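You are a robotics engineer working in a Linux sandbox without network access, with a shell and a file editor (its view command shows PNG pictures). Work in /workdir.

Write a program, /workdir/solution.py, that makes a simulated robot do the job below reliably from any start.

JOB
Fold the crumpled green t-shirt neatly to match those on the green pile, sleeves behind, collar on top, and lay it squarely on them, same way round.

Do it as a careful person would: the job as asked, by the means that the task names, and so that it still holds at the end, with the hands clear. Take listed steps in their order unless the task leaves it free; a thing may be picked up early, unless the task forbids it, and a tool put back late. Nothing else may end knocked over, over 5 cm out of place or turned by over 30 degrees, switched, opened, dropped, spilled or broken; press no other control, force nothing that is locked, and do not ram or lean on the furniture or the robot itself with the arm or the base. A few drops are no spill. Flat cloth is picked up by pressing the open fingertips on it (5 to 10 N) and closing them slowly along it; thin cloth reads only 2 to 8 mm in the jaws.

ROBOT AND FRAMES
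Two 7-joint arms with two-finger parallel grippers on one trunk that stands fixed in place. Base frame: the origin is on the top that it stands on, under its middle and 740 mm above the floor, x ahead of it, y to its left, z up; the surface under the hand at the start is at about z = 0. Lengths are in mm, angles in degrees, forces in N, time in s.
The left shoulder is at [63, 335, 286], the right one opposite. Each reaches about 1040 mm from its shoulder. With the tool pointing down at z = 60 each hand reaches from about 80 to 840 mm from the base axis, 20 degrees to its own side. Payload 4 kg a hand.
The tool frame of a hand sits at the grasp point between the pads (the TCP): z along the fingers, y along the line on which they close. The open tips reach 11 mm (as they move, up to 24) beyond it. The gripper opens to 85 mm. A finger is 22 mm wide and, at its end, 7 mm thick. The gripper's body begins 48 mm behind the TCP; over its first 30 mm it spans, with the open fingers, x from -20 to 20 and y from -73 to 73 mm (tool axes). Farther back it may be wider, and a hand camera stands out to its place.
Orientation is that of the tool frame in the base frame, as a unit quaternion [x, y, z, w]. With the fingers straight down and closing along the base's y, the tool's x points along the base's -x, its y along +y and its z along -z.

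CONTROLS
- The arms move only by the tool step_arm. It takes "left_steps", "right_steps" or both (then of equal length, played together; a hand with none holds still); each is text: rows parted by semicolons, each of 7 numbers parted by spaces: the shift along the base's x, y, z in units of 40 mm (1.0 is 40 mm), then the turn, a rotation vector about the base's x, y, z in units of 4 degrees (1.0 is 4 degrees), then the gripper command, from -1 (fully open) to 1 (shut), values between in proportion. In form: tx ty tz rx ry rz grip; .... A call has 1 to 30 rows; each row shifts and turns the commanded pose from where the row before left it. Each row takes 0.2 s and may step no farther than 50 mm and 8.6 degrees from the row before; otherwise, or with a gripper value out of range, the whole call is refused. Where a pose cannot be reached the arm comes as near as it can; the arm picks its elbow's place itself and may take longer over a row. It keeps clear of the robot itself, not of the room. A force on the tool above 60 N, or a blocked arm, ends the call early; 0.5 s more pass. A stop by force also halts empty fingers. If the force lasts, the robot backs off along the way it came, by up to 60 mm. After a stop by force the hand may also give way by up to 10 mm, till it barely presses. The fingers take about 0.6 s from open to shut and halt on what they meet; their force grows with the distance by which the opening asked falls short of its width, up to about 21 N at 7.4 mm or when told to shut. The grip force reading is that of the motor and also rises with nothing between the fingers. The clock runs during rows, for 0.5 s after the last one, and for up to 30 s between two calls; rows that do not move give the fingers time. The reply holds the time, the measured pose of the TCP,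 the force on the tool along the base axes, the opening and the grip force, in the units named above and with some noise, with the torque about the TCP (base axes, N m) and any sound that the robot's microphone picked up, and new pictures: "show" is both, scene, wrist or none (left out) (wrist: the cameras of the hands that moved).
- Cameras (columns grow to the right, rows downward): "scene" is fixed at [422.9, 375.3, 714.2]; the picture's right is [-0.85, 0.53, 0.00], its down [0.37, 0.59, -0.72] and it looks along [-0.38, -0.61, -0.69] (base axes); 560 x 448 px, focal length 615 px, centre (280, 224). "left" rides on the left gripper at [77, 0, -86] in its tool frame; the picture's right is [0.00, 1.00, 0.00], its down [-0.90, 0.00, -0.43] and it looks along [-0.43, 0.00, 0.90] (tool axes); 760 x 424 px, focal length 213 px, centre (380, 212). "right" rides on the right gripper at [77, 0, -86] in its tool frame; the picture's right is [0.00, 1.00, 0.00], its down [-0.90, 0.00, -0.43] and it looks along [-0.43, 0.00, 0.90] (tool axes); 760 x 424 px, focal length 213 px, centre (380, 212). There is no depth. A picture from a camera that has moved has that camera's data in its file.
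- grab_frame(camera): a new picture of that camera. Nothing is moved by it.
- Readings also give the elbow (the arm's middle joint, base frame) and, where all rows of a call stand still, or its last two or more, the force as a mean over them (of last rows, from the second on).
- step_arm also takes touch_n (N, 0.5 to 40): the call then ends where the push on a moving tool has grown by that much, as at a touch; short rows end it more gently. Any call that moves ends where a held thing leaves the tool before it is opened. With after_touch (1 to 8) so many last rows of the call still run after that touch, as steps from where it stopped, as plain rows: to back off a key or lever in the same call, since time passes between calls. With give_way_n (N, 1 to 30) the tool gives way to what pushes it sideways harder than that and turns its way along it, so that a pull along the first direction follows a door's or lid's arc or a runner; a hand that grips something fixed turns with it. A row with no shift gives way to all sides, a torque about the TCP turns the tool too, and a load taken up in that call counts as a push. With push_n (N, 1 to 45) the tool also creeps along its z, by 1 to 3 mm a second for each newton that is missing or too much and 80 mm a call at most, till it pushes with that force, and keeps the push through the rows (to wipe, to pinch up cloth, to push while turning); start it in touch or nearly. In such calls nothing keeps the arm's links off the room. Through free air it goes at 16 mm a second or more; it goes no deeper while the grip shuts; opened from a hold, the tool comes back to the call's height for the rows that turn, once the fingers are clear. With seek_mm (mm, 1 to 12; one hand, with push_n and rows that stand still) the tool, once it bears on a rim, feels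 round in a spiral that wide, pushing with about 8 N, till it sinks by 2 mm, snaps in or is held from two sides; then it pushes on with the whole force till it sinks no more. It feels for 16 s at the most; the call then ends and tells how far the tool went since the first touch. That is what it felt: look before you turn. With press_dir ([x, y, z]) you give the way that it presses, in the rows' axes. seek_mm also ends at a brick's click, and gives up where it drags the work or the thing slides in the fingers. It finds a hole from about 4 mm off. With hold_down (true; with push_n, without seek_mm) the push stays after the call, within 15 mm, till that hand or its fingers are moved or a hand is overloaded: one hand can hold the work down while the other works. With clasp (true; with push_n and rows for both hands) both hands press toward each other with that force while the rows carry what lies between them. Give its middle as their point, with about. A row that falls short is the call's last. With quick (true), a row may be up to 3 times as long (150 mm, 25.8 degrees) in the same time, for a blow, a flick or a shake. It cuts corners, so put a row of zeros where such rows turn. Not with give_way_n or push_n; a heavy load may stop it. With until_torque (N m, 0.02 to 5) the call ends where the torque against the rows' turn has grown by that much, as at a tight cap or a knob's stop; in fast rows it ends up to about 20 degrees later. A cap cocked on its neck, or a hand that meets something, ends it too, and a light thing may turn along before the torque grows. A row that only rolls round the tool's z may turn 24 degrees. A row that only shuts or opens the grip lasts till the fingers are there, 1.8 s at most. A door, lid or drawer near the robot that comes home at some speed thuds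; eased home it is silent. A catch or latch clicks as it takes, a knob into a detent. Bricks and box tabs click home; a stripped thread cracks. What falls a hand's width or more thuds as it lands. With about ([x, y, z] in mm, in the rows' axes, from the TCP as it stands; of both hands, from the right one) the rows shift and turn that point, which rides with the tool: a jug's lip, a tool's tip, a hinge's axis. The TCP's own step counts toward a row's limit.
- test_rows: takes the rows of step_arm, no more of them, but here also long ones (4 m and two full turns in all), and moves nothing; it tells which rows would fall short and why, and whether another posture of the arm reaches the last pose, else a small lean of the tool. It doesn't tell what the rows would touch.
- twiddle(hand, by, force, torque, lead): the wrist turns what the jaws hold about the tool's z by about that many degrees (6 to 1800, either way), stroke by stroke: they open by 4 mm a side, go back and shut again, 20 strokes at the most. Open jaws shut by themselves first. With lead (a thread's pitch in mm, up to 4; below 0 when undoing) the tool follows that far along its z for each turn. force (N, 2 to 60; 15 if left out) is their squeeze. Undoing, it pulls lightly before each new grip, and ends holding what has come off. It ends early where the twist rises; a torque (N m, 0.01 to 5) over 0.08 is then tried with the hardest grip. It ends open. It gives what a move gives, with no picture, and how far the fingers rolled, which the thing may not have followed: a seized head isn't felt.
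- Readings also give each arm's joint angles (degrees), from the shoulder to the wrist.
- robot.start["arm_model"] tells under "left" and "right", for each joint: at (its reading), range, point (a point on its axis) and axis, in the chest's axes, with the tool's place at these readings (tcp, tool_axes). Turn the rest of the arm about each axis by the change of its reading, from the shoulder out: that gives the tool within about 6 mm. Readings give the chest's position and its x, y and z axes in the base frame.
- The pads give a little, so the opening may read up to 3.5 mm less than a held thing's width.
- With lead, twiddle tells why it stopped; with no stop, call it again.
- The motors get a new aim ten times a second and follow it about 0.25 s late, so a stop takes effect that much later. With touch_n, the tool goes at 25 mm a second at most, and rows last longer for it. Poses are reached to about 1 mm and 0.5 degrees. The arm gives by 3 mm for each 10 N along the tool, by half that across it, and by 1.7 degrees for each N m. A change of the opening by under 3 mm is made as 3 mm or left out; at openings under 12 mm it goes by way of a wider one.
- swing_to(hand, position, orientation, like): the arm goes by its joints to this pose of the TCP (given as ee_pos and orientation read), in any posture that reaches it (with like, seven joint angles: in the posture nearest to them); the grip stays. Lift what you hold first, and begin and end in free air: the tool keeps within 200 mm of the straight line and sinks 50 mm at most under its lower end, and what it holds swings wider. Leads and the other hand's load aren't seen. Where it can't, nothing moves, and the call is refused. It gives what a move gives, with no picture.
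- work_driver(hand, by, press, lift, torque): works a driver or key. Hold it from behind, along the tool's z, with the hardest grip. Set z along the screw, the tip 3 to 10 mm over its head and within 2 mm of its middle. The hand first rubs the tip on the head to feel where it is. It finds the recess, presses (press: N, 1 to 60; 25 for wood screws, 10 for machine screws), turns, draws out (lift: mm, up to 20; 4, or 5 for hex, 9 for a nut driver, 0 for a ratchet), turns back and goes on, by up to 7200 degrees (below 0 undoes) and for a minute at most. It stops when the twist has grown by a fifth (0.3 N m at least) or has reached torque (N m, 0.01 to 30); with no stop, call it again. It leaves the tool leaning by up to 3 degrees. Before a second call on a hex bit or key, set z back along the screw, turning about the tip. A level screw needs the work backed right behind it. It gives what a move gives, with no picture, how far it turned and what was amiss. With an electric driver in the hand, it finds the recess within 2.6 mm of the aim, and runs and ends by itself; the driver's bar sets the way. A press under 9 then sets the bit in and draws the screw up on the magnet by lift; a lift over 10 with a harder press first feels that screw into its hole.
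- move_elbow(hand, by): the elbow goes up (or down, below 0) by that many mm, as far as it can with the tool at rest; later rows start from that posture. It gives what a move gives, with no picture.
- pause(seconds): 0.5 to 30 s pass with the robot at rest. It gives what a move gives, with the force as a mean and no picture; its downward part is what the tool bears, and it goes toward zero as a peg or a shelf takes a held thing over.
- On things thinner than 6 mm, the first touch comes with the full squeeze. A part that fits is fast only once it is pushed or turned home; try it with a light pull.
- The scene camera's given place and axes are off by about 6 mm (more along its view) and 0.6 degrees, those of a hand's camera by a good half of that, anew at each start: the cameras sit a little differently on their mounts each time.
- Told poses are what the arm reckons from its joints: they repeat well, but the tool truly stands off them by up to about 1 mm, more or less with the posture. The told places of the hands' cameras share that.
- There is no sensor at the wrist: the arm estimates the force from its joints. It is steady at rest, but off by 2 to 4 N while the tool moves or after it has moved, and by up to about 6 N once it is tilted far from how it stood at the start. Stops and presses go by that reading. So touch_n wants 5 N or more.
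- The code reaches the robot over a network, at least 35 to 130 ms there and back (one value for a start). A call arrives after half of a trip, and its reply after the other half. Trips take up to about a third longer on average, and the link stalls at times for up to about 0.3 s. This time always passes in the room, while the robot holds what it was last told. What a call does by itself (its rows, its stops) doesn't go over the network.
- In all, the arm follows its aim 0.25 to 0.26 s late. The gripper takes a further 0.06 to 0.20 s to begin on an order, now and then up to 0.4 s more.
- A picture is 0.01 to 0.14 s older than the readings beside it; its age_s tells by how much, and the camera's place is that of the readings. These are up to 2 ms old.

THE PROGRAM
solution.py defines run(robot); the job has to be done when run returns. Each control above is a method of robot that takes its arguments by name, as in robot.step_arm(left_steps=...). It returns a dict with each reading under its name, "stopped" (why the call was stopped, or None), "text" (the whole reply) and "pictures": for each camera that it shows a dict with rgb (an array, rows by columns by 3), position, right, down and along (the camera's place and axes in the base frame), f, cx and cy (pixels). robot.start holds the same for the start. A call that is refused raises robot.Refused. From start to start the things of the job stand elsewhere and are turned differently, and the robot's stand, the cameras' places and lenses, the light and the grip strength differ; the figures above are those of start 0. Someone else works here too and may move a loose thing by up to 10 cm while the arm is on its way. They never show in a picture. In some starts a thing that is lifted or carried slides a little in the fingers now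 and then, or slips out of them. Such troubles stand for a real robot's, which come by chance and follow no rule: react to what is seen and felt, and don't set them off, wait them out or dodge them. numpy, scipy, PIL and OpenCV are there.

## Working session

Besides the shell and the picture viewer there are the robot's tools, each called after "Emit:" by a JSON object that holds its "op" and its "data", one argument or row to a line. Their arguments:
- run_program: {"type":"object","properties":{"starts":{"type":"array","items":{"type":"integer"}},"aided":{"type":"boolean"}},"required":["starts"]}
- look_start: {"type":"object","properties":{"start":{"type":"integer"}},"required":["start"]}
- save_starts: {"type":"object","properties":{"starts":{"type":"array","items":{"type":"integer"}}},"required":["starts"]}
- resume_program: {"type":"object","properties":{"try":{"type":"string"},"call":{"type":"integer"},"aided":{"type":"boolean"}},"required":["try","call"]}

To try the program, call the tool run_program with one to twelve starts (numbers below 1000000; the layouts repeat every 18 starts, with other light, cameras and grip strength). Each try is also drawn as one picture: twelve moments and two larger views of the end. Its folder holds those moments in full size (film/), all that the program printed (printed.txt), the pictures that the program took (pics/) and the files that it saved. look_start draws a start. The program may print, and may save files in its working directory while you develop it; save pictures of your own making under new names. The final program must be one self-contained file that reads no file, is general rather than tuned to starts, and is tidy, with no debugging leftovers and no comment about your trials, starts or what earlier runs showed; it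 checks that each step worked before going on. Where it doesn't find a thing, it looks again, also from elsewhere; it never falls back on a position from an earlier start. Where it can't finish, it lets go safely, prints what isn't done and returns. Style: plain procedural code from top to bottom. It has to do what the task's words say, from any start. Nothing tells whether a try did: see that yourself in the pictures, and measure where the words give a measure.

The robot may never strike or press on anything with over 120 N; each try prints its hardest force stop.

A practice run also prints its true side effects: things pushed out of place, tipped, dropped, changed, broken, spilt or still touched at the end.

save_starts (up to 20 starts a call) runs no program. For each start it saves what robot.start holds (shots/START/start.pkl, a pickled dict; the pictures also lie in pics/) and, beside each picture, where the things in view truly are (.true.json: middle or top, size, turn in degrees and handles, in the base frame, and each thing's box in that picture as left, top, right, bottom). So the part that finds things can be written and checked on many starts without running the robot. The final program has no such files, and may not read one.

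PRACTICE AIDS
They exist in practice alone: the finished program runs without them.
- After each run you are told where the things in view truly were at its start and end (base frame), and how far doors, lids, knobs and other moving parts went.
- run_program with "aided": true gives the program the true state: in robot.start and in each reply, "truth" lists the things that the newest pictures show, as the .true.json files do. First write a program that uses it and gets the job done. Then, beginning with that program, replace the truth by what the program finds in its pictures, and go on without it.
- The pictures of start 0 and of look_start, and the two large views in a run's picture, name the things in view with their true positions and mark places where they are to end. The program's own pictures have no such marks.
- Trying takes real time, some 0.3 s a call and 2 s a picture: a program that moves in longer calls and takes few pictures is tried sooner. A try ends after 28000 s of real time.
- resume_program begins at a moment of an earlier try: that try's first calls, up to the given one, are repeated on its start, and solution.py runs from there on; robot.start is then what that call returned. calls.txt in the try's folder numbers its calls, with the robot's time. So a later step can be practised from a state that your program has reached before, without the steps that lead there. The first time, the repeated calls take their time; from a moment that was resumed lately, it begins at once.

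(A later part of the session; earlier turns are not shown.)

```bash
cd /workdir; mkdir -p v; python3 - <<'E'
import pickle, numpy as np, cv2
ims=[]
for s in range(18):
    d=pickle.load(open(f'shots/{s}/start.pkl','rb'))
    ims.append(cv2.resize(d['pictures']['scene']['rgb'],(336,269),interpolation=cv2.INTER_AREA))
    p=d['pictures']['scene']
    print(s,p['position'],p['along'],p['f'],d['left_ee_pos'],d['right_ee_pos'],d['pictures']['left']['f'],d['pictures']['right']['f'])
M=np.vstack([np.hstack(ims[i*6:i*6+6]) for i in range(3)])
cv2.imwrite('v/scenes.png',M[:,:,::-1])
ims=[]
for s in [0,3,4,12,14,16]:
    d=pickle.load(open(f'shots/{s}/start.pkl','rb'))
    ims.append(np.hstack([d['pictures']['right']['rgb'],d['pictures']['left']['rgb']])[:300])
cv2.imwrite('v/hands.png',np.vstack(ims)[:,:,::-1])
E
```

```text
0 [422.9 375.3 714.2] [-0.3811 -0.6122 -0.6928] 615.4 [459.4, 25.9, 362.7] [438.4, -525.7, 302.4] 212.6 212.6
1 [-32.1 469.9 589.2] [ 0.2612 -0.8124 -0.5213] 615.4 [450.3, 93.3, 258.0] [469.5, -427.4, 256.4] 212.6 212.6
2 [513.1 542.9 575.6] [-0.4268 -0.7523 -0.5019] 615.4 [440.5, 133.2, 303.9] [493.4, -228.2, 284.3] 212.6 212.6
3 [-319.3  500.8 1032.5] [ 0.5611 -0.4043 -0.7223] 615.4 [487.9, 240.0, 252.5] [439.3, -136.6, 268.1] 212.6 212.6
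4 [ 565.6 -686.3  864.4] [-0.4268  0.4286 -0.7963] 575.0 [459.7, -4.4, 362.2] [385.1, -590.5, 317.7] 212.6 212.6
5 [ 16.  405.7 710. ] [ 0.4    -0.6491 -0.647 ] 615.4 [441.5, 127.5, 257.3] [476.3, -262.0, 276.2] 212.6 212.6
6 [687.5 278.1 676.4] [-0.576  -0.4942 -0.6512] 615.4 [543.8, 11.5, 299.4] [384.1, -384.6, 334.9] 212.6 212.6
7 [ -14.  -641.9  778.6] [ 0.4357  0.5409 -0.7195] 560.8 [372.3, -55.8, 346.8] [428.2, -486.5, 308.8] 212.6 212.6
8 [321.3 381.4 632.1] [-0.0575 -0.851  -0.522 ] 615.4 [457.8, -40.2, 362.8] [425.1, -470.2, 360.6] 212.6 212.6
9 [608.4 935.7 823.1] [-0.3817 -0.7535 -0.5353] 615.4 [477.2, 260.4, 332.2] [368.1, -78.3, 357.5] 212.6 212.6
10 [-187.5  326.3  744.6] [ 0.6216 -0.4074 -0.669 ] 615.4 [416.4, 195.5, 340.6] [436.2, -145.3, 328.3] 212.6 212.6
11 [ 35.7 404.9 745.3] [ 0.371  -0.6205 -0.6909] 615.4 [429.8, 162.4, 266.9] [478.6, -257.4, 254.2] 212.6 212.6
12 [ -14.3 -310.1  733.7] [ 0.3677  0.6392 -0.6754] 536.9 [471.3, 413.0, 348.1] [376.4, -0.3, 272.8] 212.6 212.6
13 [265.8 533.4 595.5] [-0.0149 -0.8547 -0.519 ] 615.4 [365.6, 88.8, 358.8] [557.8, -396.9, 255.3] 212.6 212.6
14 [-131.9 -433.4  725.2] [ 0.5947  0.4937 -0.6345] 613.0 [421.2, 183.9, 281.9] [462.3, -286.7, 257.1] 212.6 212.6
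15 [-180.5 -506.4  805.3] [ 0.6163  0.4381 -0.6544] 529.2 [459.7, -11.1, 362.0] [436.0, -450.0, 307.2] 212.6 212.6
16 [305.2 369.3 624.3] [-0.0225 -0.8211 -0.5703] 615.4 [457.0, -50.5, 362.1] [425.4, -527.0, 267.7] 212.6 212.6
17 [417.  392.3 677. ] [-0.314  -0.6592 -0.6832] 615.4 [459.4, 16.8, 362.7] [437.2, -469.1, 294.2] 212.6 212.6
```

View /workdir/v/scenes.png

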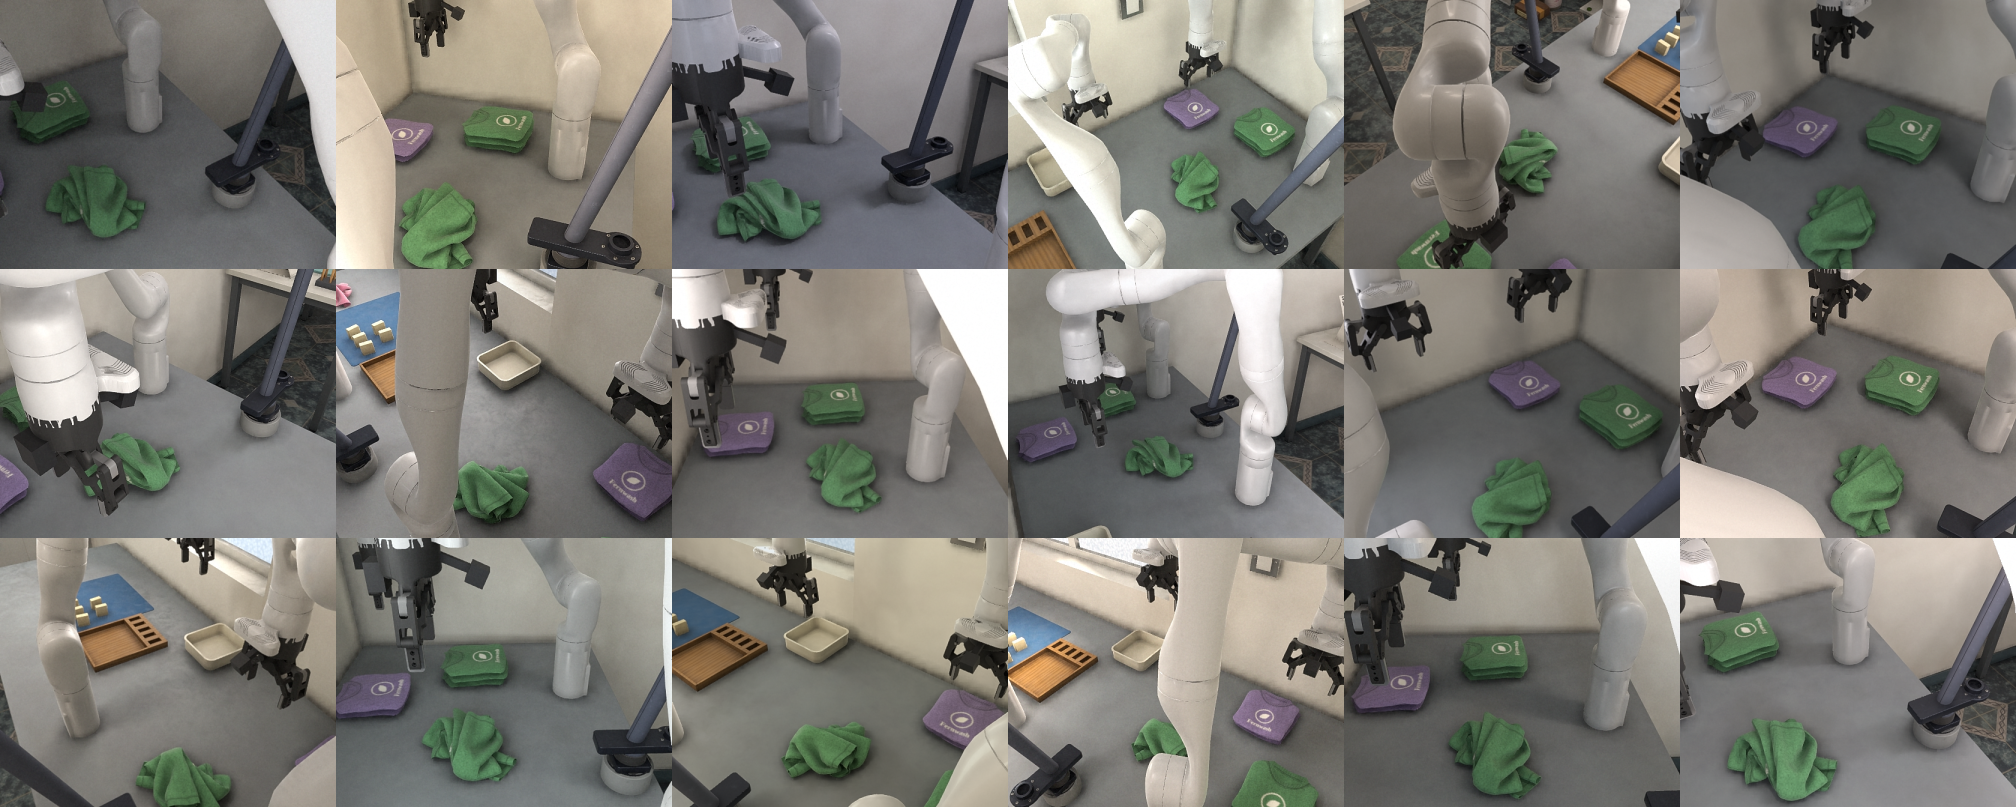

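View /workdir/v/hands.png

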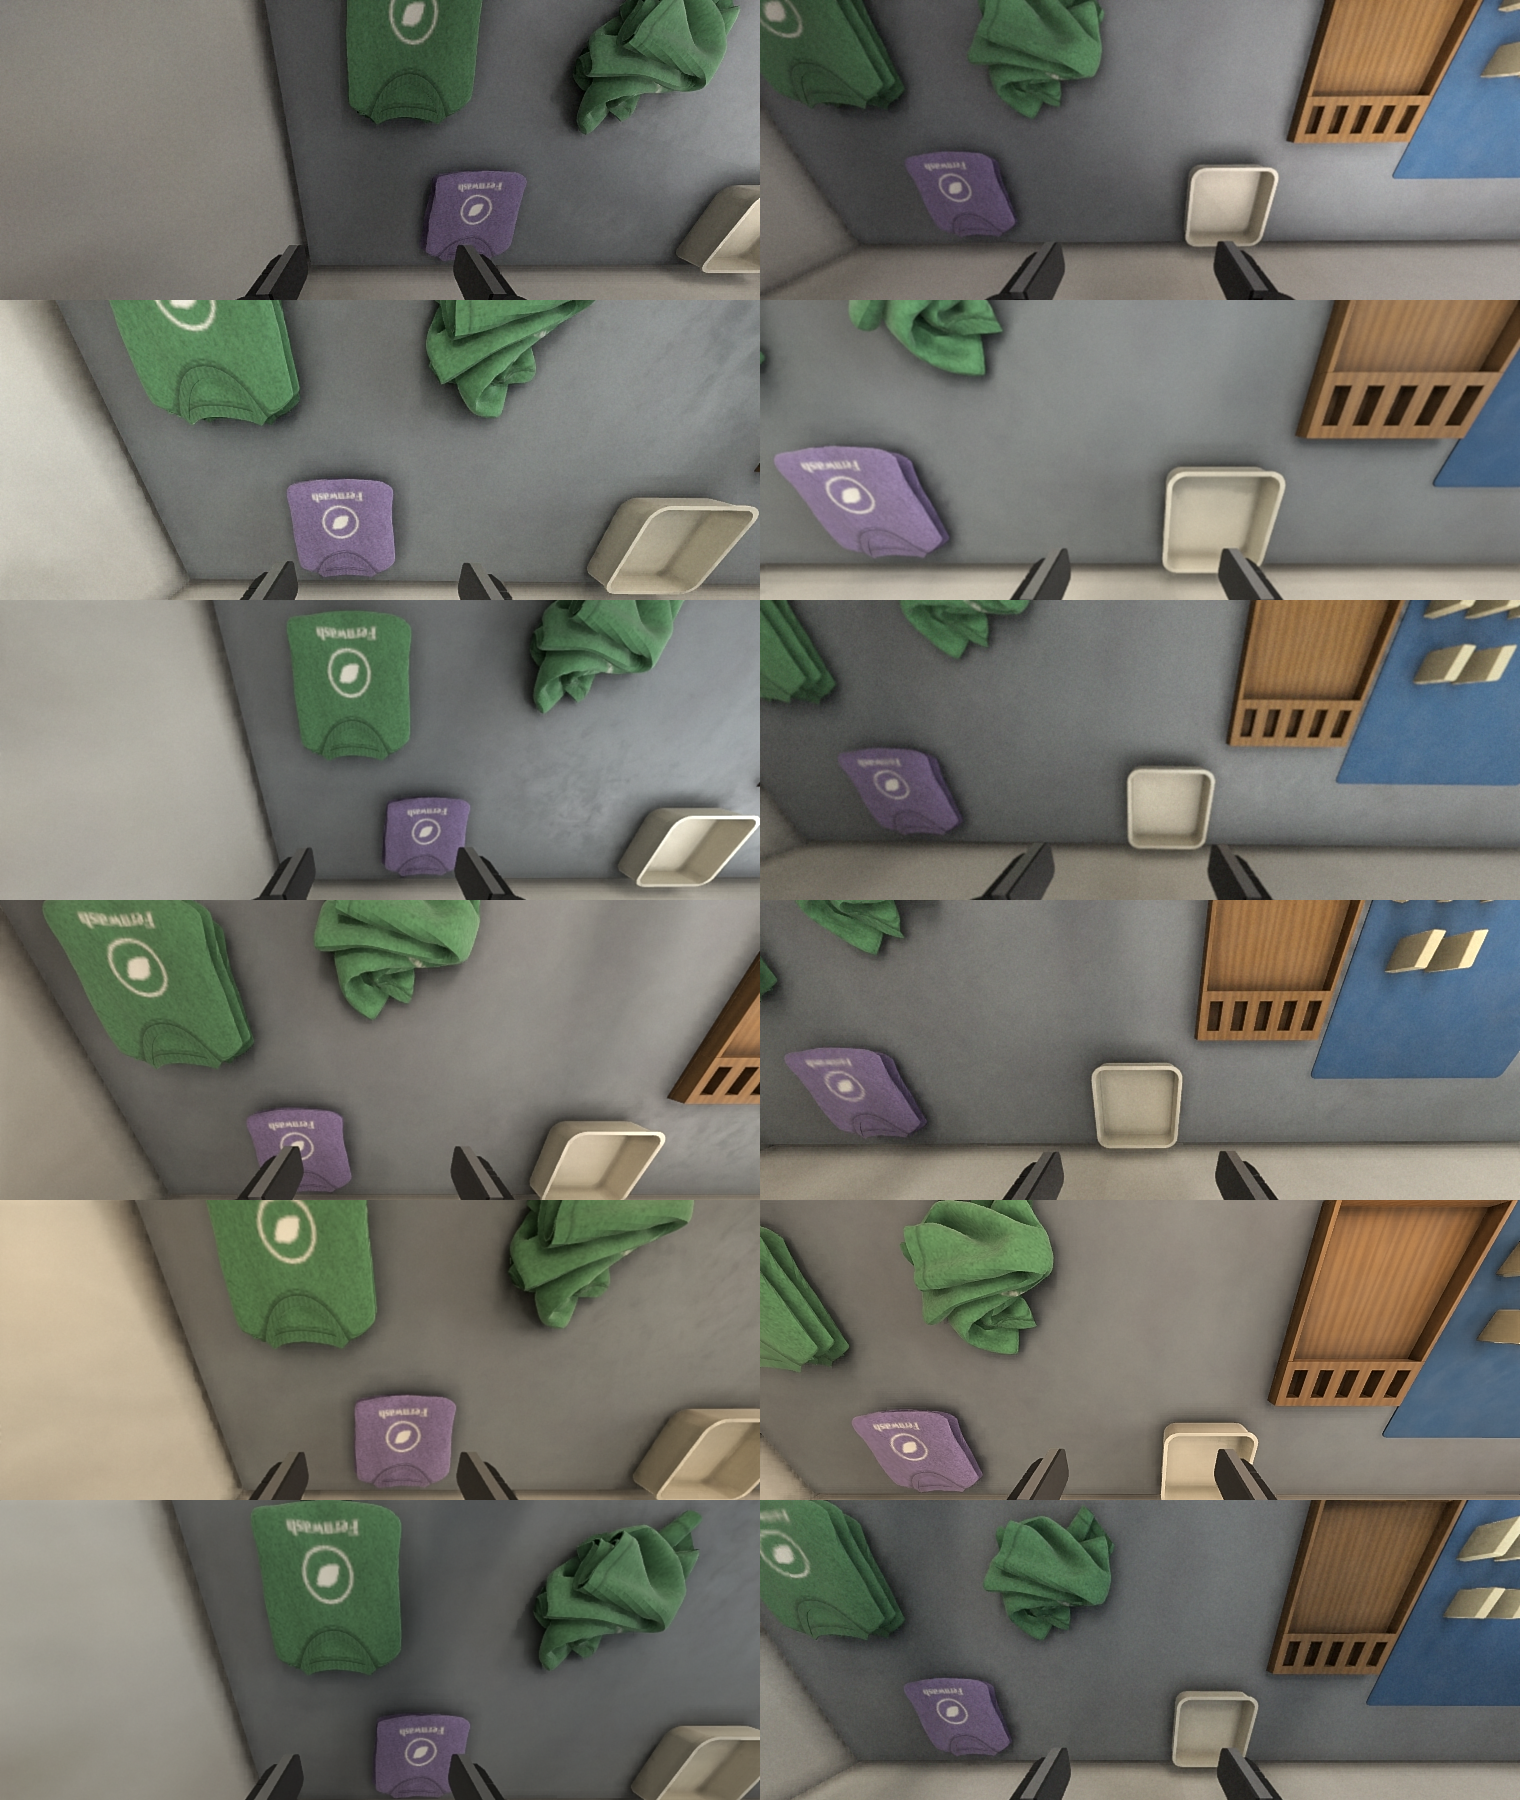

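```bash
cd /workdir; mkdir -p dev; cat > dev/base.py <<'E'
import math, time, json, pickle
import numpy as np
import cv2
from scipy.spatial.transform import Rotation as Rot

HANDS = ("left", "right")
DOWN = Rot.from_quat([0, 1, 0, 0])
S = {}

def tool(yaw=0.0, pitch=0.0, roll=0.0):
    """Fingers down; pitch>0 swings the fingertips toward the hand's +x (forward), then turned by yaw about the vertical."""
    return Rot.from_euler("z", yaw, degrees=True) * Rot.from_euler("y", -pitch, degrees=True) * Rot.from_euler("x", roll, degrees=True) * DOWN

def init(robot):
    S["robot"] = robot
    S["r"] = robot.start
    S["grip"] = {h: (-1.0 if robot.start[h + "_finger_gap"] > 80 else (1.0 if robot.start[h + "_finger_gap"] < 12 else 1 - robot.start[h + "_finger_gap"] / 42.5)) for h in HANDS}
    S["t0"] = time.time()
    S["n"] = 0

def pos(h): return np.array(S["r"][h + "_ee_pos"], float)
def ori(h): return Rot.from_quat(S["r"][h + "_orientation"])
def gap(h): return S["r"][h + "_finger_gap"]
def force(h): return np.array(S["r"][h + "_wrist_force"], float)
def opening(mm): return float(np.clip(1 - mm / 42.5, -1, 1))

def log(tag):
    r = S["r"]
    print(f"[{time.time()-S['t0']:.0f}s t={r['t']:.1f}] {tag}:", *[f"{h[0]} {np.round(pos(h))} gap {gap(h)} F {force(h)} gf {r[h+'_finger_force']}" for h in HANDS], r["stopped"] or "", flush=True)

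def play(rows, **kw):
    n = max(len(v) for v in rows.values())
    for i in range(0, n, 30):
        args = {h + "_steps": "; ".join(" ".join(f"{x:.4f}" for x in row) for row in v[i:i + 30]) for h, v in rows.items()}
        k = dict(kw)
        if i + 30 < n: k.pop("show", None)
        S["r"] = S["robot"].step_arm(**args, **k)
        if S["r"]["stopped"]: break
    for h, v in rows.items(): S["grip"][h] = v[-1][6]
    return S["r"]

def path_rows(paths, speed=40.0, turn=8.0, hold=0):
    """paths: hand -> list of (position, rotation, grip); None keeps the value."""
    cur = {h: (pos(h), ori(h), S["grip"][h]) for h in paths}
    rows = {h: [] for h in paths}
    for k in range(max(len(p) for p in paths.values())):
        nxt = {}
        for h, p in paths.items():
            w = list(p[min(k, len(p) - 1)]) + [None, None]
            nxt[h] = tuple(cur[h][i] if w[i] is None else (np.array(w[i], float) if i == 0 else w[i]) for i in range(3))
        rv = {h: np.degrees((nxt[h][1] * cur[h][1].inv()).as_rotvec()) for h in paths}
        n = max(max(np.linalg.norm(nxt[h][0] - cur[h][0]) / speed, np.linalg.norm(rv[h]) / turn) for h in paths)
        n = max(1, math.ceil(n - 1e-6))
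        for h in paths:
            for i in range(n):
                g = cur[h][2] + (nxt[h][2] - cur[h][2]) * (i + 1) / n
                rows[h].append([*((nxt[h][0] - cur[h][0]) / n / 40), *(rv[h] / n / 4), g])
        cur = nxt
    for h in paths:
        rows[h] += [[0] * 6 + [cur[h][2]]] * hold
    return rows

def move(left=None, right=None, speed=45.0, turn=8.0, hold=0, **kw):
    paths = {h: (p if isinstance(p, list) else [p]) for h, p in (("left", left), ("right", right)) if p is not None}
    return play(path_rows(paths, speed, turn, hold), **kw)

def snap(cam, name=None):
    r = S["robot"].grab_frame(camera=cam)
    p = r["pictures"][cam]
    if name: keep(p, name, r.get("truth"))
    return p

def keep(p, name, truth=None):
    pickle.dump({"pic": p, "truth": truth, "r": {k: v for k, v in S["r"].items() if k != "pictures"}}, open(f"{name}.pkl", "wb"))

def shirt_truth(r=None):
    r = r or S["r"]
    t = r.get("truth")
    if t is None: return None
    if isinstance(t, dict): t = t.get("things", t)
    for o in t:
        if o["name"] == "green t-shirt": return o
E
cat > dev/e1.py <<'E'
def run(robot):
    init(robot)
    print(type(robot.start.get("truth")), robot.start.get("truth"))
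    print([a for a in dir(robot) if not a.startswith('_')])
    c = np.array(shirt_truth()["centre"])
    move(left=((c[0]+45, c[1], 130), tool(0, -8)), right=((330, -482, 200), tool(0,-8)), show="wrist")
    log("look")
    keep(S["r"]["pictures"]["left"], "a_left"); keep(S["r"]["pictures"]["right"], "a_pile")
    move(left=((c[0]+50, c[1], 420), tool(0, -8)), right=((380, -482, 450), tool(0,-8)), show="wrist")
    log("look high")
    keep(S["r"]["pictures"]["left"], "b_left"); keep(S["r"]["pictures"]["right"], "b_right")
    move(left=((c[0], c[1]+20, 90), tool(0, 0), opening(50)))
    log("above")
    move(left=((c[0], c[1]+20, 35),))
    log("down")
    move(left=(None,None,1), hold=4)
    log("shut")
    move(left=((c[0]+50, c[1]+20, 550),), right=((c[0]+50, c[1]-330, 300), tool(0,0,60)), show="both")
    log("lift")
    print(shirt_truth())
    print(S["r"]["text"])
E
cat dev/base.py dev/e1.py > solution.py
```

```text
(no output)
```

Emit:
{"op": "run_program", "data": {
  "starts": [0],
  "aided": true
}}

```text
start 0: the program ran to its end; ended at 14 s after 6 calls; force stops 0; side effects: tee is still touched; picture: runs/003_start0/film.png
truly, at the start (base frame, mm): green t-shirt middle [295.0, -144.0, 22.0], its own corners (two of the hem, then the upper outer ends) [[233.0, -182.0, 17.0], [240.0, -151.0, 2.0], [294.0, -173.0, 1.0], [255.0, -35.0, 1.0]], the middle of its top edge [331.0, -133.0, 4.0], 23% lying open; folded green t-shirt middle [284.0, -482.0, 51.0], turned -90.0 degrees; folded green t-shirt middle [279.0, -481.0, 30.0], turned -89.0 degrees; folded green t-shirt middle [285.0, -487.0, 10.0], turned -91.0 degrees; folded purple t-shirt middle [554.0, -346.0, 30.0], turned -89.0 degrees; folded purple t-shirt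 middle [560.0, -352.0, 10.0], turned -91.0 degrees; peg basket middle [575.0, 210.0, 25.0], turned -90.0 degrees
truly, at the end (base frame, mm): green t-shirt middle [338.0, -123.0, 234.0], its own corners (two of the hem, then the upper outer ends) [[262.0, -139.0, 268.0], [277.0, -109.0, 208.0], [299.0, -146.0, 125.0], [311.0, -96.0, 88.0]], the middle of its top edge [341.0, -111.0, 115.0], 13% lying open; folded green t-shirt middle [284.0, -482.0, 51.0], turned -90.0 degrees; folded green t-shirt middle [279.0, -481.0, 30.0], turned -89.0 degrees; folded green t-shirt middle [285.0, -487.0, 10.0], turned -91.0 degrees; folded purple t-shirt middle [554.0, -346.0, 30.0], turned -89.0 degrees; folded purple t-shirt middle [560.0, -352.0, 10.0], turned -91.0 degrees
sket', 'centre': [575.0, 210.0, 25.0], 'size': [160.0, 170.0, 50.0], 'yaw': -90.0, 'tilt': 0, 'foot_top_z': [0.0, 50.0]}]
['Refused', 'start']
[2s t=2.7] look: l [ 341. -144.  131.] gap 85.2 F [-1.3 -0.1  0.5] gf 0.0 r [ 330. -482.  200.] gap 85.2 F [0.4 1.8 0.3] gf 0.0 
[4s t=5.6] look high: l [ 343. -144.  414.] gap 85.2 F [-0.2 -0.7 -1.1] gf 0.1 r [ 380. -482.  450.] gap 85.2 F [-1.4  0.4 -1.2] gf 0.1 
[5s t=7.9] above: l [ 296. -124.   90.] gap 50.4 F [-0.9 -0.3 -0.1] gf 0.1 r [ 380. -482.  450.] gap 85.2 F [-1.2  0.4 -1.1] gf 0.0 
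[8s t=8.9] down: l [ 295. -125.   36.] gap 50.8 F [-0.4  0.8  4.1] gf 0.1 r [ 380. -482.  450.] gap 85.2 F [-1.3  0.3 -1.1] gf 0.0 
[25s t=11.7] shut: l [ 295. -125.   37.] gap 8.4 F [-1.4  0.5  4.2] gf 20.7 r [ 380. -482.  450.] gap 85.2 F [-0.9  0.8 -1.7] gf 0.1 
[37s t=14.1] lift: l [ 326. -123.  366.] gap 8.4 F [-1.8  1.   0.6] gf 21.2 r [ 362. -470.  366.] gap 85.2 F [-0.1  0.2 -1.7] gf 0.0 stopped in row 9 (right hand): the arm was blocked (forearm on something outside); the commanded pose is now the measured one
{'name': 'green t-shirt', 'centre': [338.0, -122.0, 236.0], 'corners': [[411.0, -79.0, 128.0], [253.0, -84.0, 319.0], [263.0, -163.0, 312.0], [406.0, -164.0, 135.0]], 'top_z': 364.0, 'own_corners': [[259.0, -138.0, 271.0], [277.0, -107.0, 210.0], [296.0, -145.0, 132.0], [309.0, -94.0, 91.0]], 'lies_open': 0.14, 'neck': [339.0, -110.0, 117.0]}
t: 14.1
left_ee_pos: [326.1, -123.2, 366.3]
left_orientation: [0.0, 1.0, -0.006, 0.002]
left_wrist_force: [-1.8, 1.0, 0.6]
left_torque: [-0.14, -0.31, 0.13]
left_finger_gap: 8.4
left_finger_force: 21.2
left_joint angles: [53.8, 30.3, -11.1, 55.6, 5.5, 93.9, 116.9]
left_elbow: [188.9, 163.0, 650.1]
right_ee_pos: [362.4, -469.6, 365.6]
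right_orientation: [-0.024, 0.948, 0.316, -0.017]
right_wrist_force: [-0.1, 0.2, -1.7]
right_torque: [0.01, -0.15, -0.03]
right_finger_gap: 85.2
right_finger_force: 0.0
right_joint angles: [-19.2, 22.9, 40.1, 83.0, -31.2, 112.7, -119.2]
right_elbow: [216.2, -391.6, 672.0]
left joints allow a turn about the tool's z of: [70.0, -320.0]
right joints allow a turn about the tool's z of: [60.0, -360.0]
the right forearm leant on something, up to 58 N
chest position: [0.2, 0.0, 285.8]
chest axes: [[1.0, 0.0, 0.0001], [0.0, 1.0, -0.0003], [-0.0001, 0.0003, 1.0]]
hardest press of base, trunk or arm so far: 51 N
stops so far: 1
stopped in row 9 (right hand): the arm was blocked (forearm on something outside); the commanded pose is now the measured one
```

View /workdir/runs/003_start0/film.png

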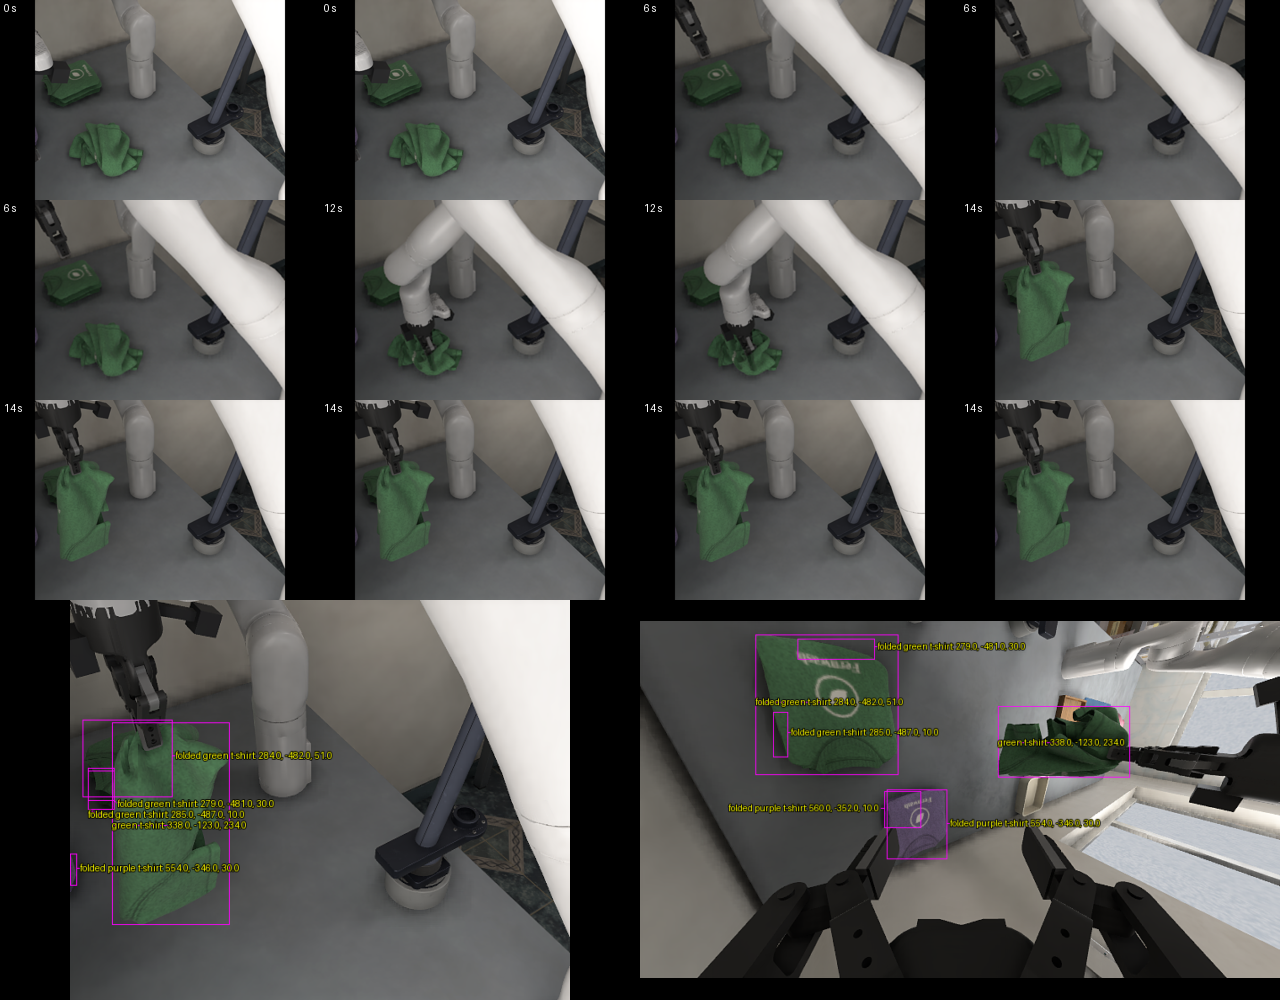

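```bash
cd /workdir; ls -R runs/003_start0; cat runs/003_start0/calls.txt | cut -c1-200; head -c 600 runs/003_start0/printed.txt
```

```text
runs/003_start0:
a_left.pkl
a_pile.pkl
b_left.pkl
b_right.pkl
calls.txt
film
film.png
pics
printed.txt
solution.py

runs/003_start0/film:
00_0s.png
01_0s.png
02_6s.png
03_6s.png
04_6s.png
05_12s.png
06_12s.png
07_14s.png
08_14s.png
09_14s.png
10_14s.png
11_14s.png

runs/003_start0/pics:
000_left.json
000_left.png
000_right.json
000_right.png
000_scene.json
000_scene.png
001_left.json
001_left.png
001_right.json
001_right.png
002_left.json
002_left.png
002_right.json
002_right.png
008_left.json
008_left.png
008_right.json
008_right.png
008_scene.json
008_scene.png
1 2.7 s step_arm
2 5.6 s step_arm
3 7.9 s step_arm
4 8.9 s step_arm
5 11.7 s step_arm
6 14.1 s step_arm
<class 'list'> [{'name': 'green t-shirt', 'centre': [295.0, -144.0, 22.0], 'corners': [[291.0, -37.0, 13.0], [196.0, -76.0, 10.0], [289.0, -236.0, 33.0], [399.0, -176.0, 9.0]], 'top_z': 61.0, 'own_corners': [[233.0, -182.0, 17.0], [240.0, -151.0, 2.0], [294.0, -173.0, 1.0], [255.0, -35.0, 1.0]], 'lies_open': 0.23, 'neck': [331.0, -133.0, 4.0]}, {'name': 'folded green t-shirt', 'centre': [284.0, -482.0, 51.0], 'size': [180.0, 199.0, 20.0], 'yaw': -90.0, 'tilt': 0, 'foot_top_z': [41.0, 61.0]}, {'name': 'folded green t-shirt', 'centre': [279.0, -481.0, 30.0], 'size': [180.0, 199.0, 20.0], 'yaw': 
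```

```bash
cd /workdir; python3 - <<'E'
import cv2,numpy as np
a=cv2.imread('runs/003_start0/pics/001_left.png');b=cv2.imread('runs/003_start0/pics/001_right.png')
cv2.imwrite('v/a.png',cv2.resize(np.vstack([a[:330,80:680],b[:330,80:680]]),None,fx=2.2,fy=2.2,interpolation=cv2.INTER_CUBIC))
E
```

```text
(no output)
```

View /workdir/v/a.png

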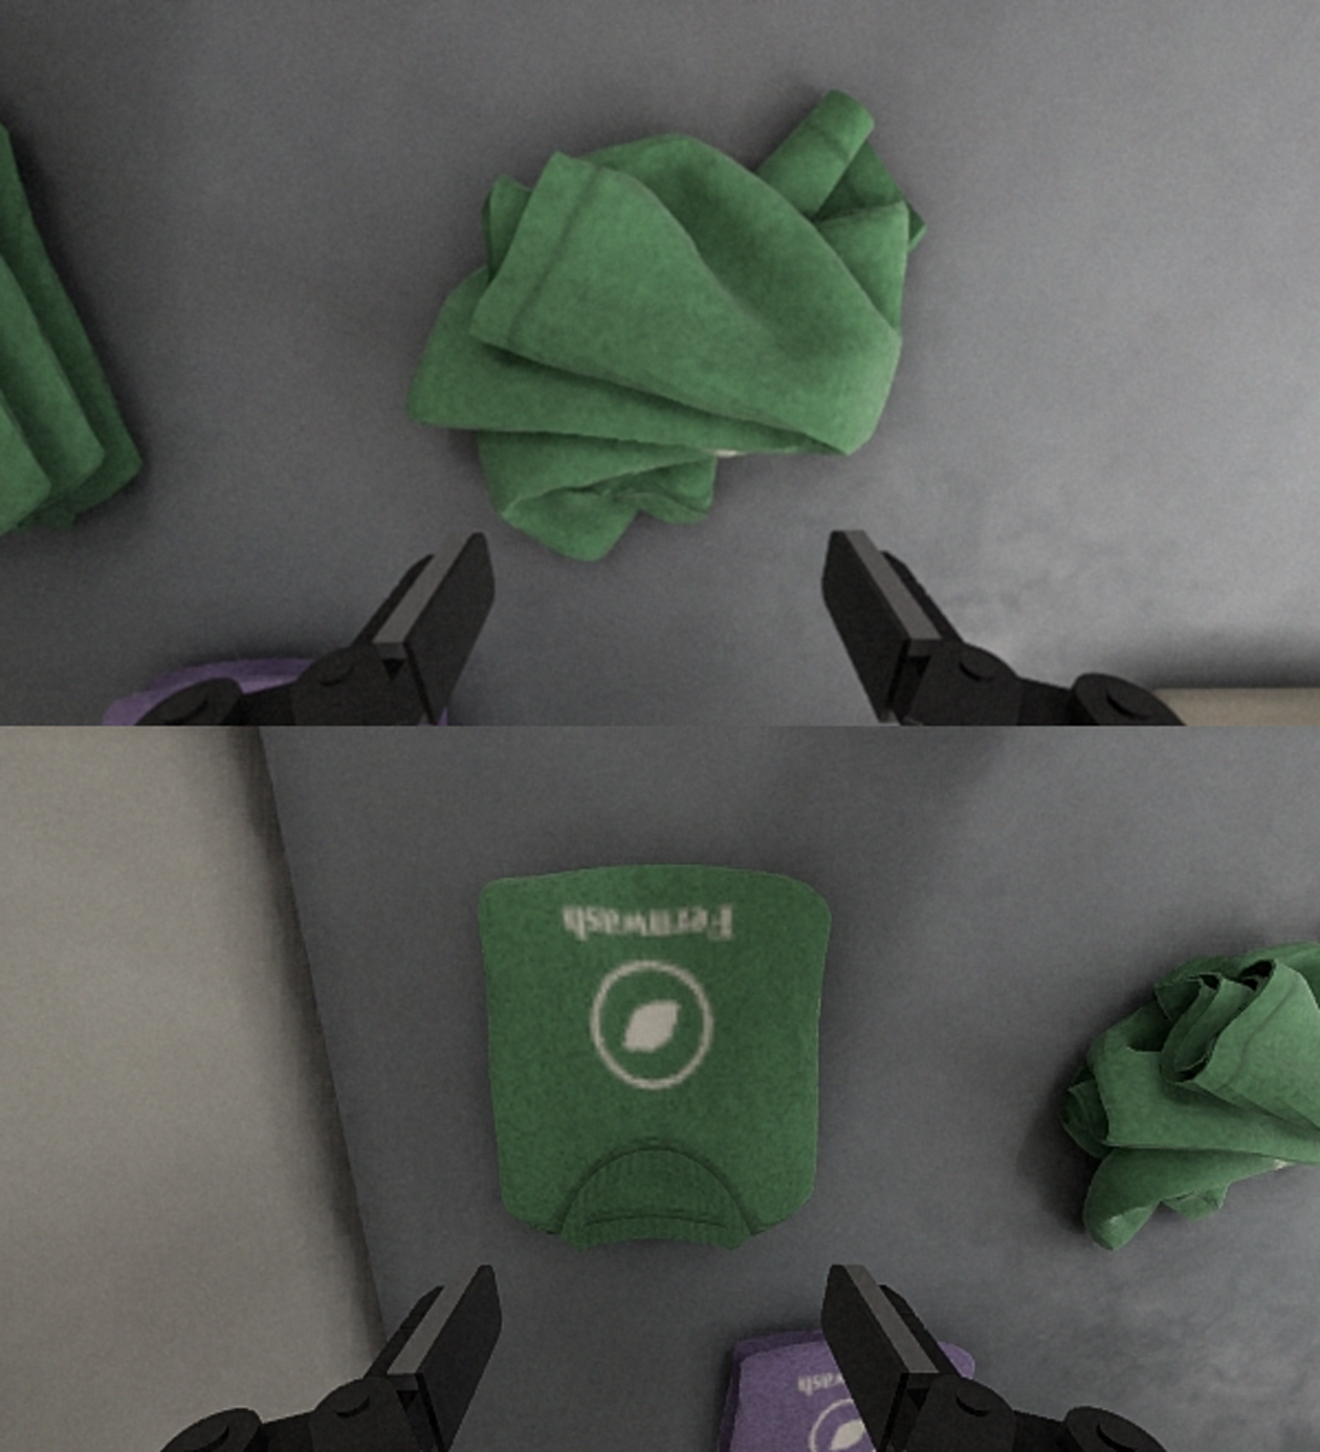

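```bash
cd /workdir; which gcc g++ cc clang tcc; python3 -c "import numba" ; python3 -c "import matplotlib"; cat >> dev/base.py <<'E'

def ray_hit(p, u, v, z=0.0):
    d = np.asarray(p["along"]) + np.asarray(p["right"]) * (u - p["cx"]) / p["f"] + np.asarray(p["down"]) * (v - p["cy"]) / p["f"]
    o = np.asarray(p["position"])
    return o + d * (z - o[2]) / d[2]

def project(p, P):
    d = np.asarray(P, float) - np.asarray(p["position"])
    w = d @ np.asarray(p["along"])
    return p["cx"] + p["f"] * (d @ np.asarray(p["right"])) / w, p["cy"] + p["f"] * (d @ np.asarray(p["down"])) / w, w

def tip_reach(mm):
    return 11 + 13 * math.sqrt(max(0.0, 1 - (mm / 85) ** 2))

def pinch(targets, width=40, press=7, rows=6):
    """targets: hand -> (xy, yaw)"""
    move(**{h: ((*t[0], 90), tool(t[1]), opening(width)) for h, t in targets.items()})
    for h, t in targets.items():
        move(**{h: ((*t[0], 42),)})
        play({h: [[0]*6 + [opening(width)]] * 2}, push_n=press)
        log("pressed")
        play({h: [[0]*6 + [g] for g in np.linspace(opening(width), 1, rows + 1)[1:]] + [[0]*6 + [1]] * 1}, push_n=press)
        log("shut")
E
cat > dev/viz.py <<'E'
import sys, json, glob, os, pickle, numpy as np, cv2
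def load(png):
    p=json.load(open(png[:-4]+'.json')) if os.path.exists(png[:-4]+'.json') else json.load(open(os.path.dirname(png)+'/000_scene.json'))
    p={k:(np.array(v) if isinstance(v,list) else v) for k,v in p.items()}
    p['rgb']=cv2.imread(png)[:,:,::-1].copy(); return p
def ortho(p,z=0,x0=-20,x1=760,y0=-750,y1=650,res=1.0):
    X,Y=np.meshgrid(np.arange(x1,x0,-res),np.arange(y1,y0,-res),indexing='ij')
    d=np.dstack([X,Y,np.full_like(X,z)])-p['position']
    w=d@p['along']; w=np.where(w>1,w,1e-3)
    u=p['cx']+p['f']*(d@p['right'])/w; v=p['cy']+p['f']*(d@p['down'])/w
    im=cv2.remap(p['rgb'],u.astype(np.float32)-.5,v.astype(np.float32)-.5,cv2.INTER_CUBIC)
    im=im[:,:,::-1].copy()
    for x in range(int(np.ceil(x0/100))*100,int(x1),100):
        r=int((x1-x)/res); cv2.putText(im,str(x),(0,r),0,.4,(0,255,255))
        for y in range(int(np.ceil(y0/100))*100,int(y1),100):
            c=int((y1-y)/res); cv2.drawMarker(im,(c,r),(0,255,255),cv2.MARKER_CROSS,5)
    for y in range(int(np.ceil(y0/100))*100,int(y1),100):
        cv2.putText(im,str(y),(int((y1-y)/res),12),0,.4,(0,255,255))
    return im
def sheet(ims,cols,out,w=None):
    H=max(i.shape[0] for i in ims);W=max(i.shape[1] for i in ims)
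    ims=[cv2.copyMakeBorder(i,0,H-i.shape[0],0,W-i.shape[1],0) for i in ims]
    while len(ims)%cols: ims.append(np.zeros_like(ims[0]))
    M=np.vstack([np.hstack(ims[i:i+cols]) for i in range(0,len(ims),cols)])
    if w and M.shape[1]>w: M=cv2.resize(M,None,fx=w/M.shape[1],fy=w/M.shape[1],interpolation=cv2.INTER_AREA)
    cv2.imwrite(out,M)
if __name__=='__main__':
    run=sys.argv[1]; cols=int(sys.argv[2]); ims=[]
    for a in sys.argv[3:]:
        o=a.startswith('o')
        for f in sorted(glob.glob(f'{run}/pics/{a[1:] if o else a}.png')):
            im=ortho(load(f),x0=40,x1=720,y0=-520,y1=380,res=1.25) if o else cv2.imread(f)
            cv2.putText(im,os.path.basename(f),(40,30),0,.6,(0,0,255),2); ims.append(im)
    sheet(ims,cols,'v/a.png',1600)
E
python3 - <<'E'
import sys; sys.path.insert(0,'dev')
from viz import *
from base import *
p=load('runs/003_start0/pics/001_left.png')
print(ray_hit(p,80+840/2.2,115/2.2,8))
a=ortho(load('runs/003_start0/pics/002_left.png'));b=ortho(load('runs/003_start0/pics/002_right.png'))
sheet([a,b],1,'v/a.png',1100)
E
```

```text
[198.87590317 -71.4691639    8.        ]which: no gcc in (/usr/local/sbin:/usr/local/bin:/usr/sbin:/usr/bin:/sbin:/bin)
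which: no g++ in (/usr/local/sbin:/usr/local/bin:/usr/sbin:/usr/bin:/sbin:/bin)
which: no cc in (/usr/local/sbin:/usr/local/bin:/usr/sbin:/usr/bin:/sbin:/bin)
which: no clang in (/usr/local/sbin:/usr/local/bin:/usr/sbin:/usr/bin:/sbin:/bin)
which: no tcc in (/usr/local/sbin:/usr/local/bin:/usr/sbin:/usr/bin:/sbin:/bin)
Traceback (most recent call last):
  File "<string>", line 1, in <module>
    import numba
ModuleNotFoundError: No module named 'numba'
Traceback (most recent call last):
  File "<string>", line 1, in <module>
    import matplotlib
ModuleNotFoundError: No module named 'matplotlib'
```

View /workdir/v/a.png

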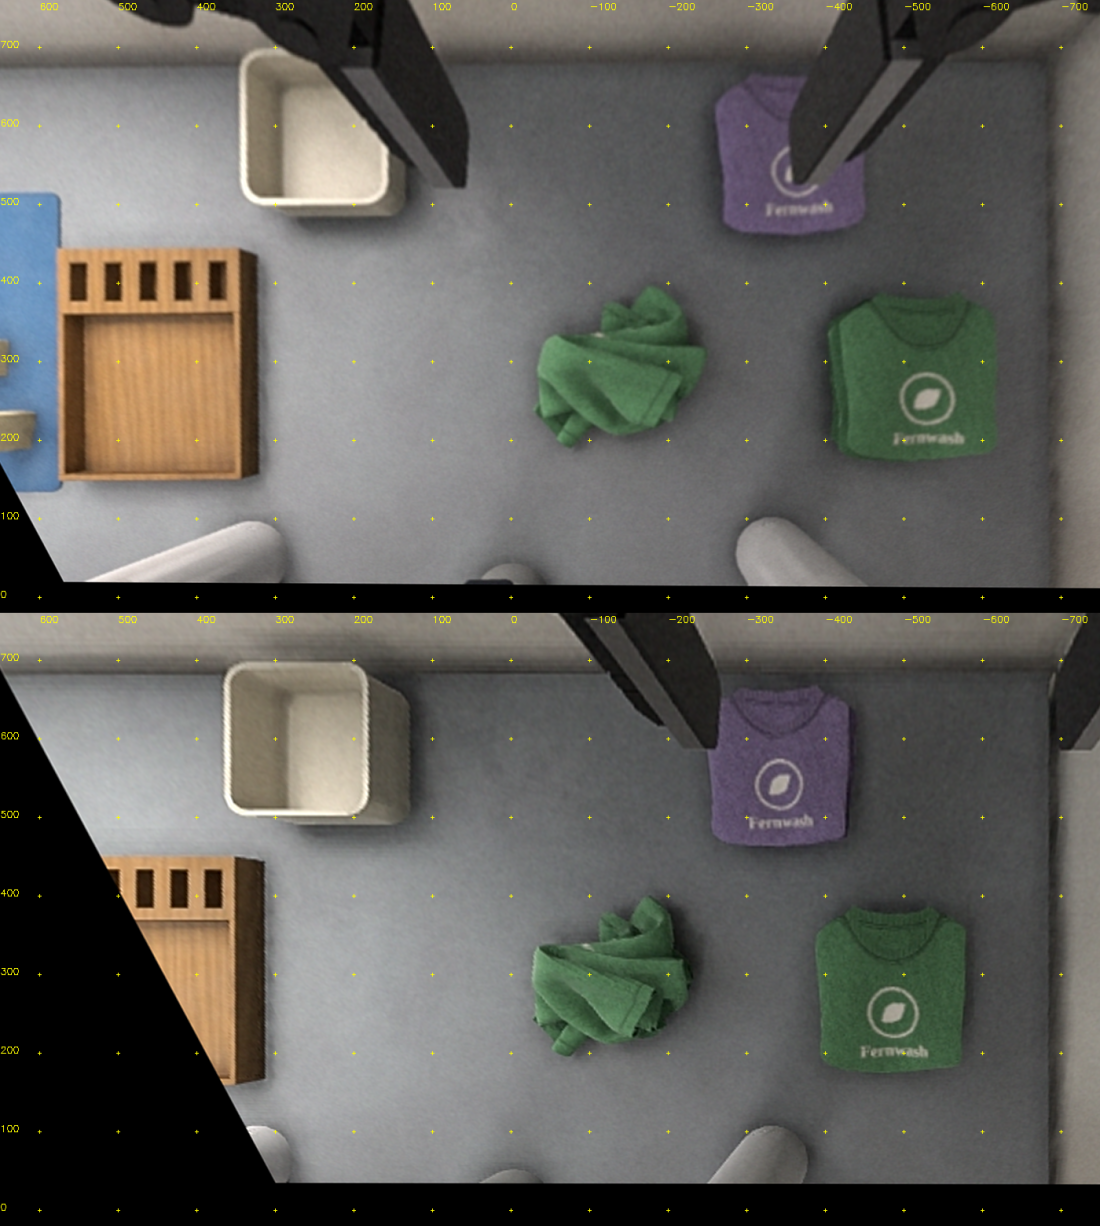

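```bash
cd /workdir; cat > dev/e2.py <<'E'
def heap_frame():
    t = shirt_truth()
    c = np.array(t["centre"][:2]); e = np.array(t["own_corners"][3][:2]) - np.array(t["own_corners"][0][:2])
    a = math.degrees(math.atan2(e[1], e[0]) - math.atan2(147, 22))
    R = Rot.from_euler("z", a, degrees=True).as_matrix()[:2, :2]
    return (lambda p: c + R @ (np.array(p) - [295, -144])), a, c

def overhead(y=-60, x=430):
    move(left=((x, y + 150, 430), tool(0, -10), -1), right=((x, y - 200, 430), tool(0, -10), -1), show="wrist")
    print(shirt_truth())

def run(robot):
    init(robot)
    f, a, c = heap_frame()
    mode = {(295, -144): 0, (295, -155): 1, (343, -76): 2}[tuple(int(v) for v in c)]
    if mode == 0: p, yaw = f((208, -79)), a - 45
    if mode == 1: p, yaw = f((250, -175)), a + 25
    if mode == 2: p, yaw = f((385, -172)), a
    move(right=((400, -450, 350), tool()))
    pinch({"left": (p, yaw)})
    move(left=[((*p, 150),), ((350, 0, 400), tool(0, 20)), ((400, 50, 650), tool(0, 45))], right=((400, -400, 300), tool(90, 35)), hold=4, show="both")
    log("lift"); print(shirt_truth())
    move(left=[((330, -200, 520), tool(0, 20)), ((330, -100, 330), tool(0, 0)), ((330, 100, 130),), ((330, 230, 50),)], right=((400, -450, 350), tool()))
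    log("laid")
    move(left=(None, None, opening(50)), hold=2)
    move(left=((330, 230, 200),))
    overhead()
    log("end")
E
cat dev/base.py dev/e2.py > solution.py
```

```text
(no output)
```

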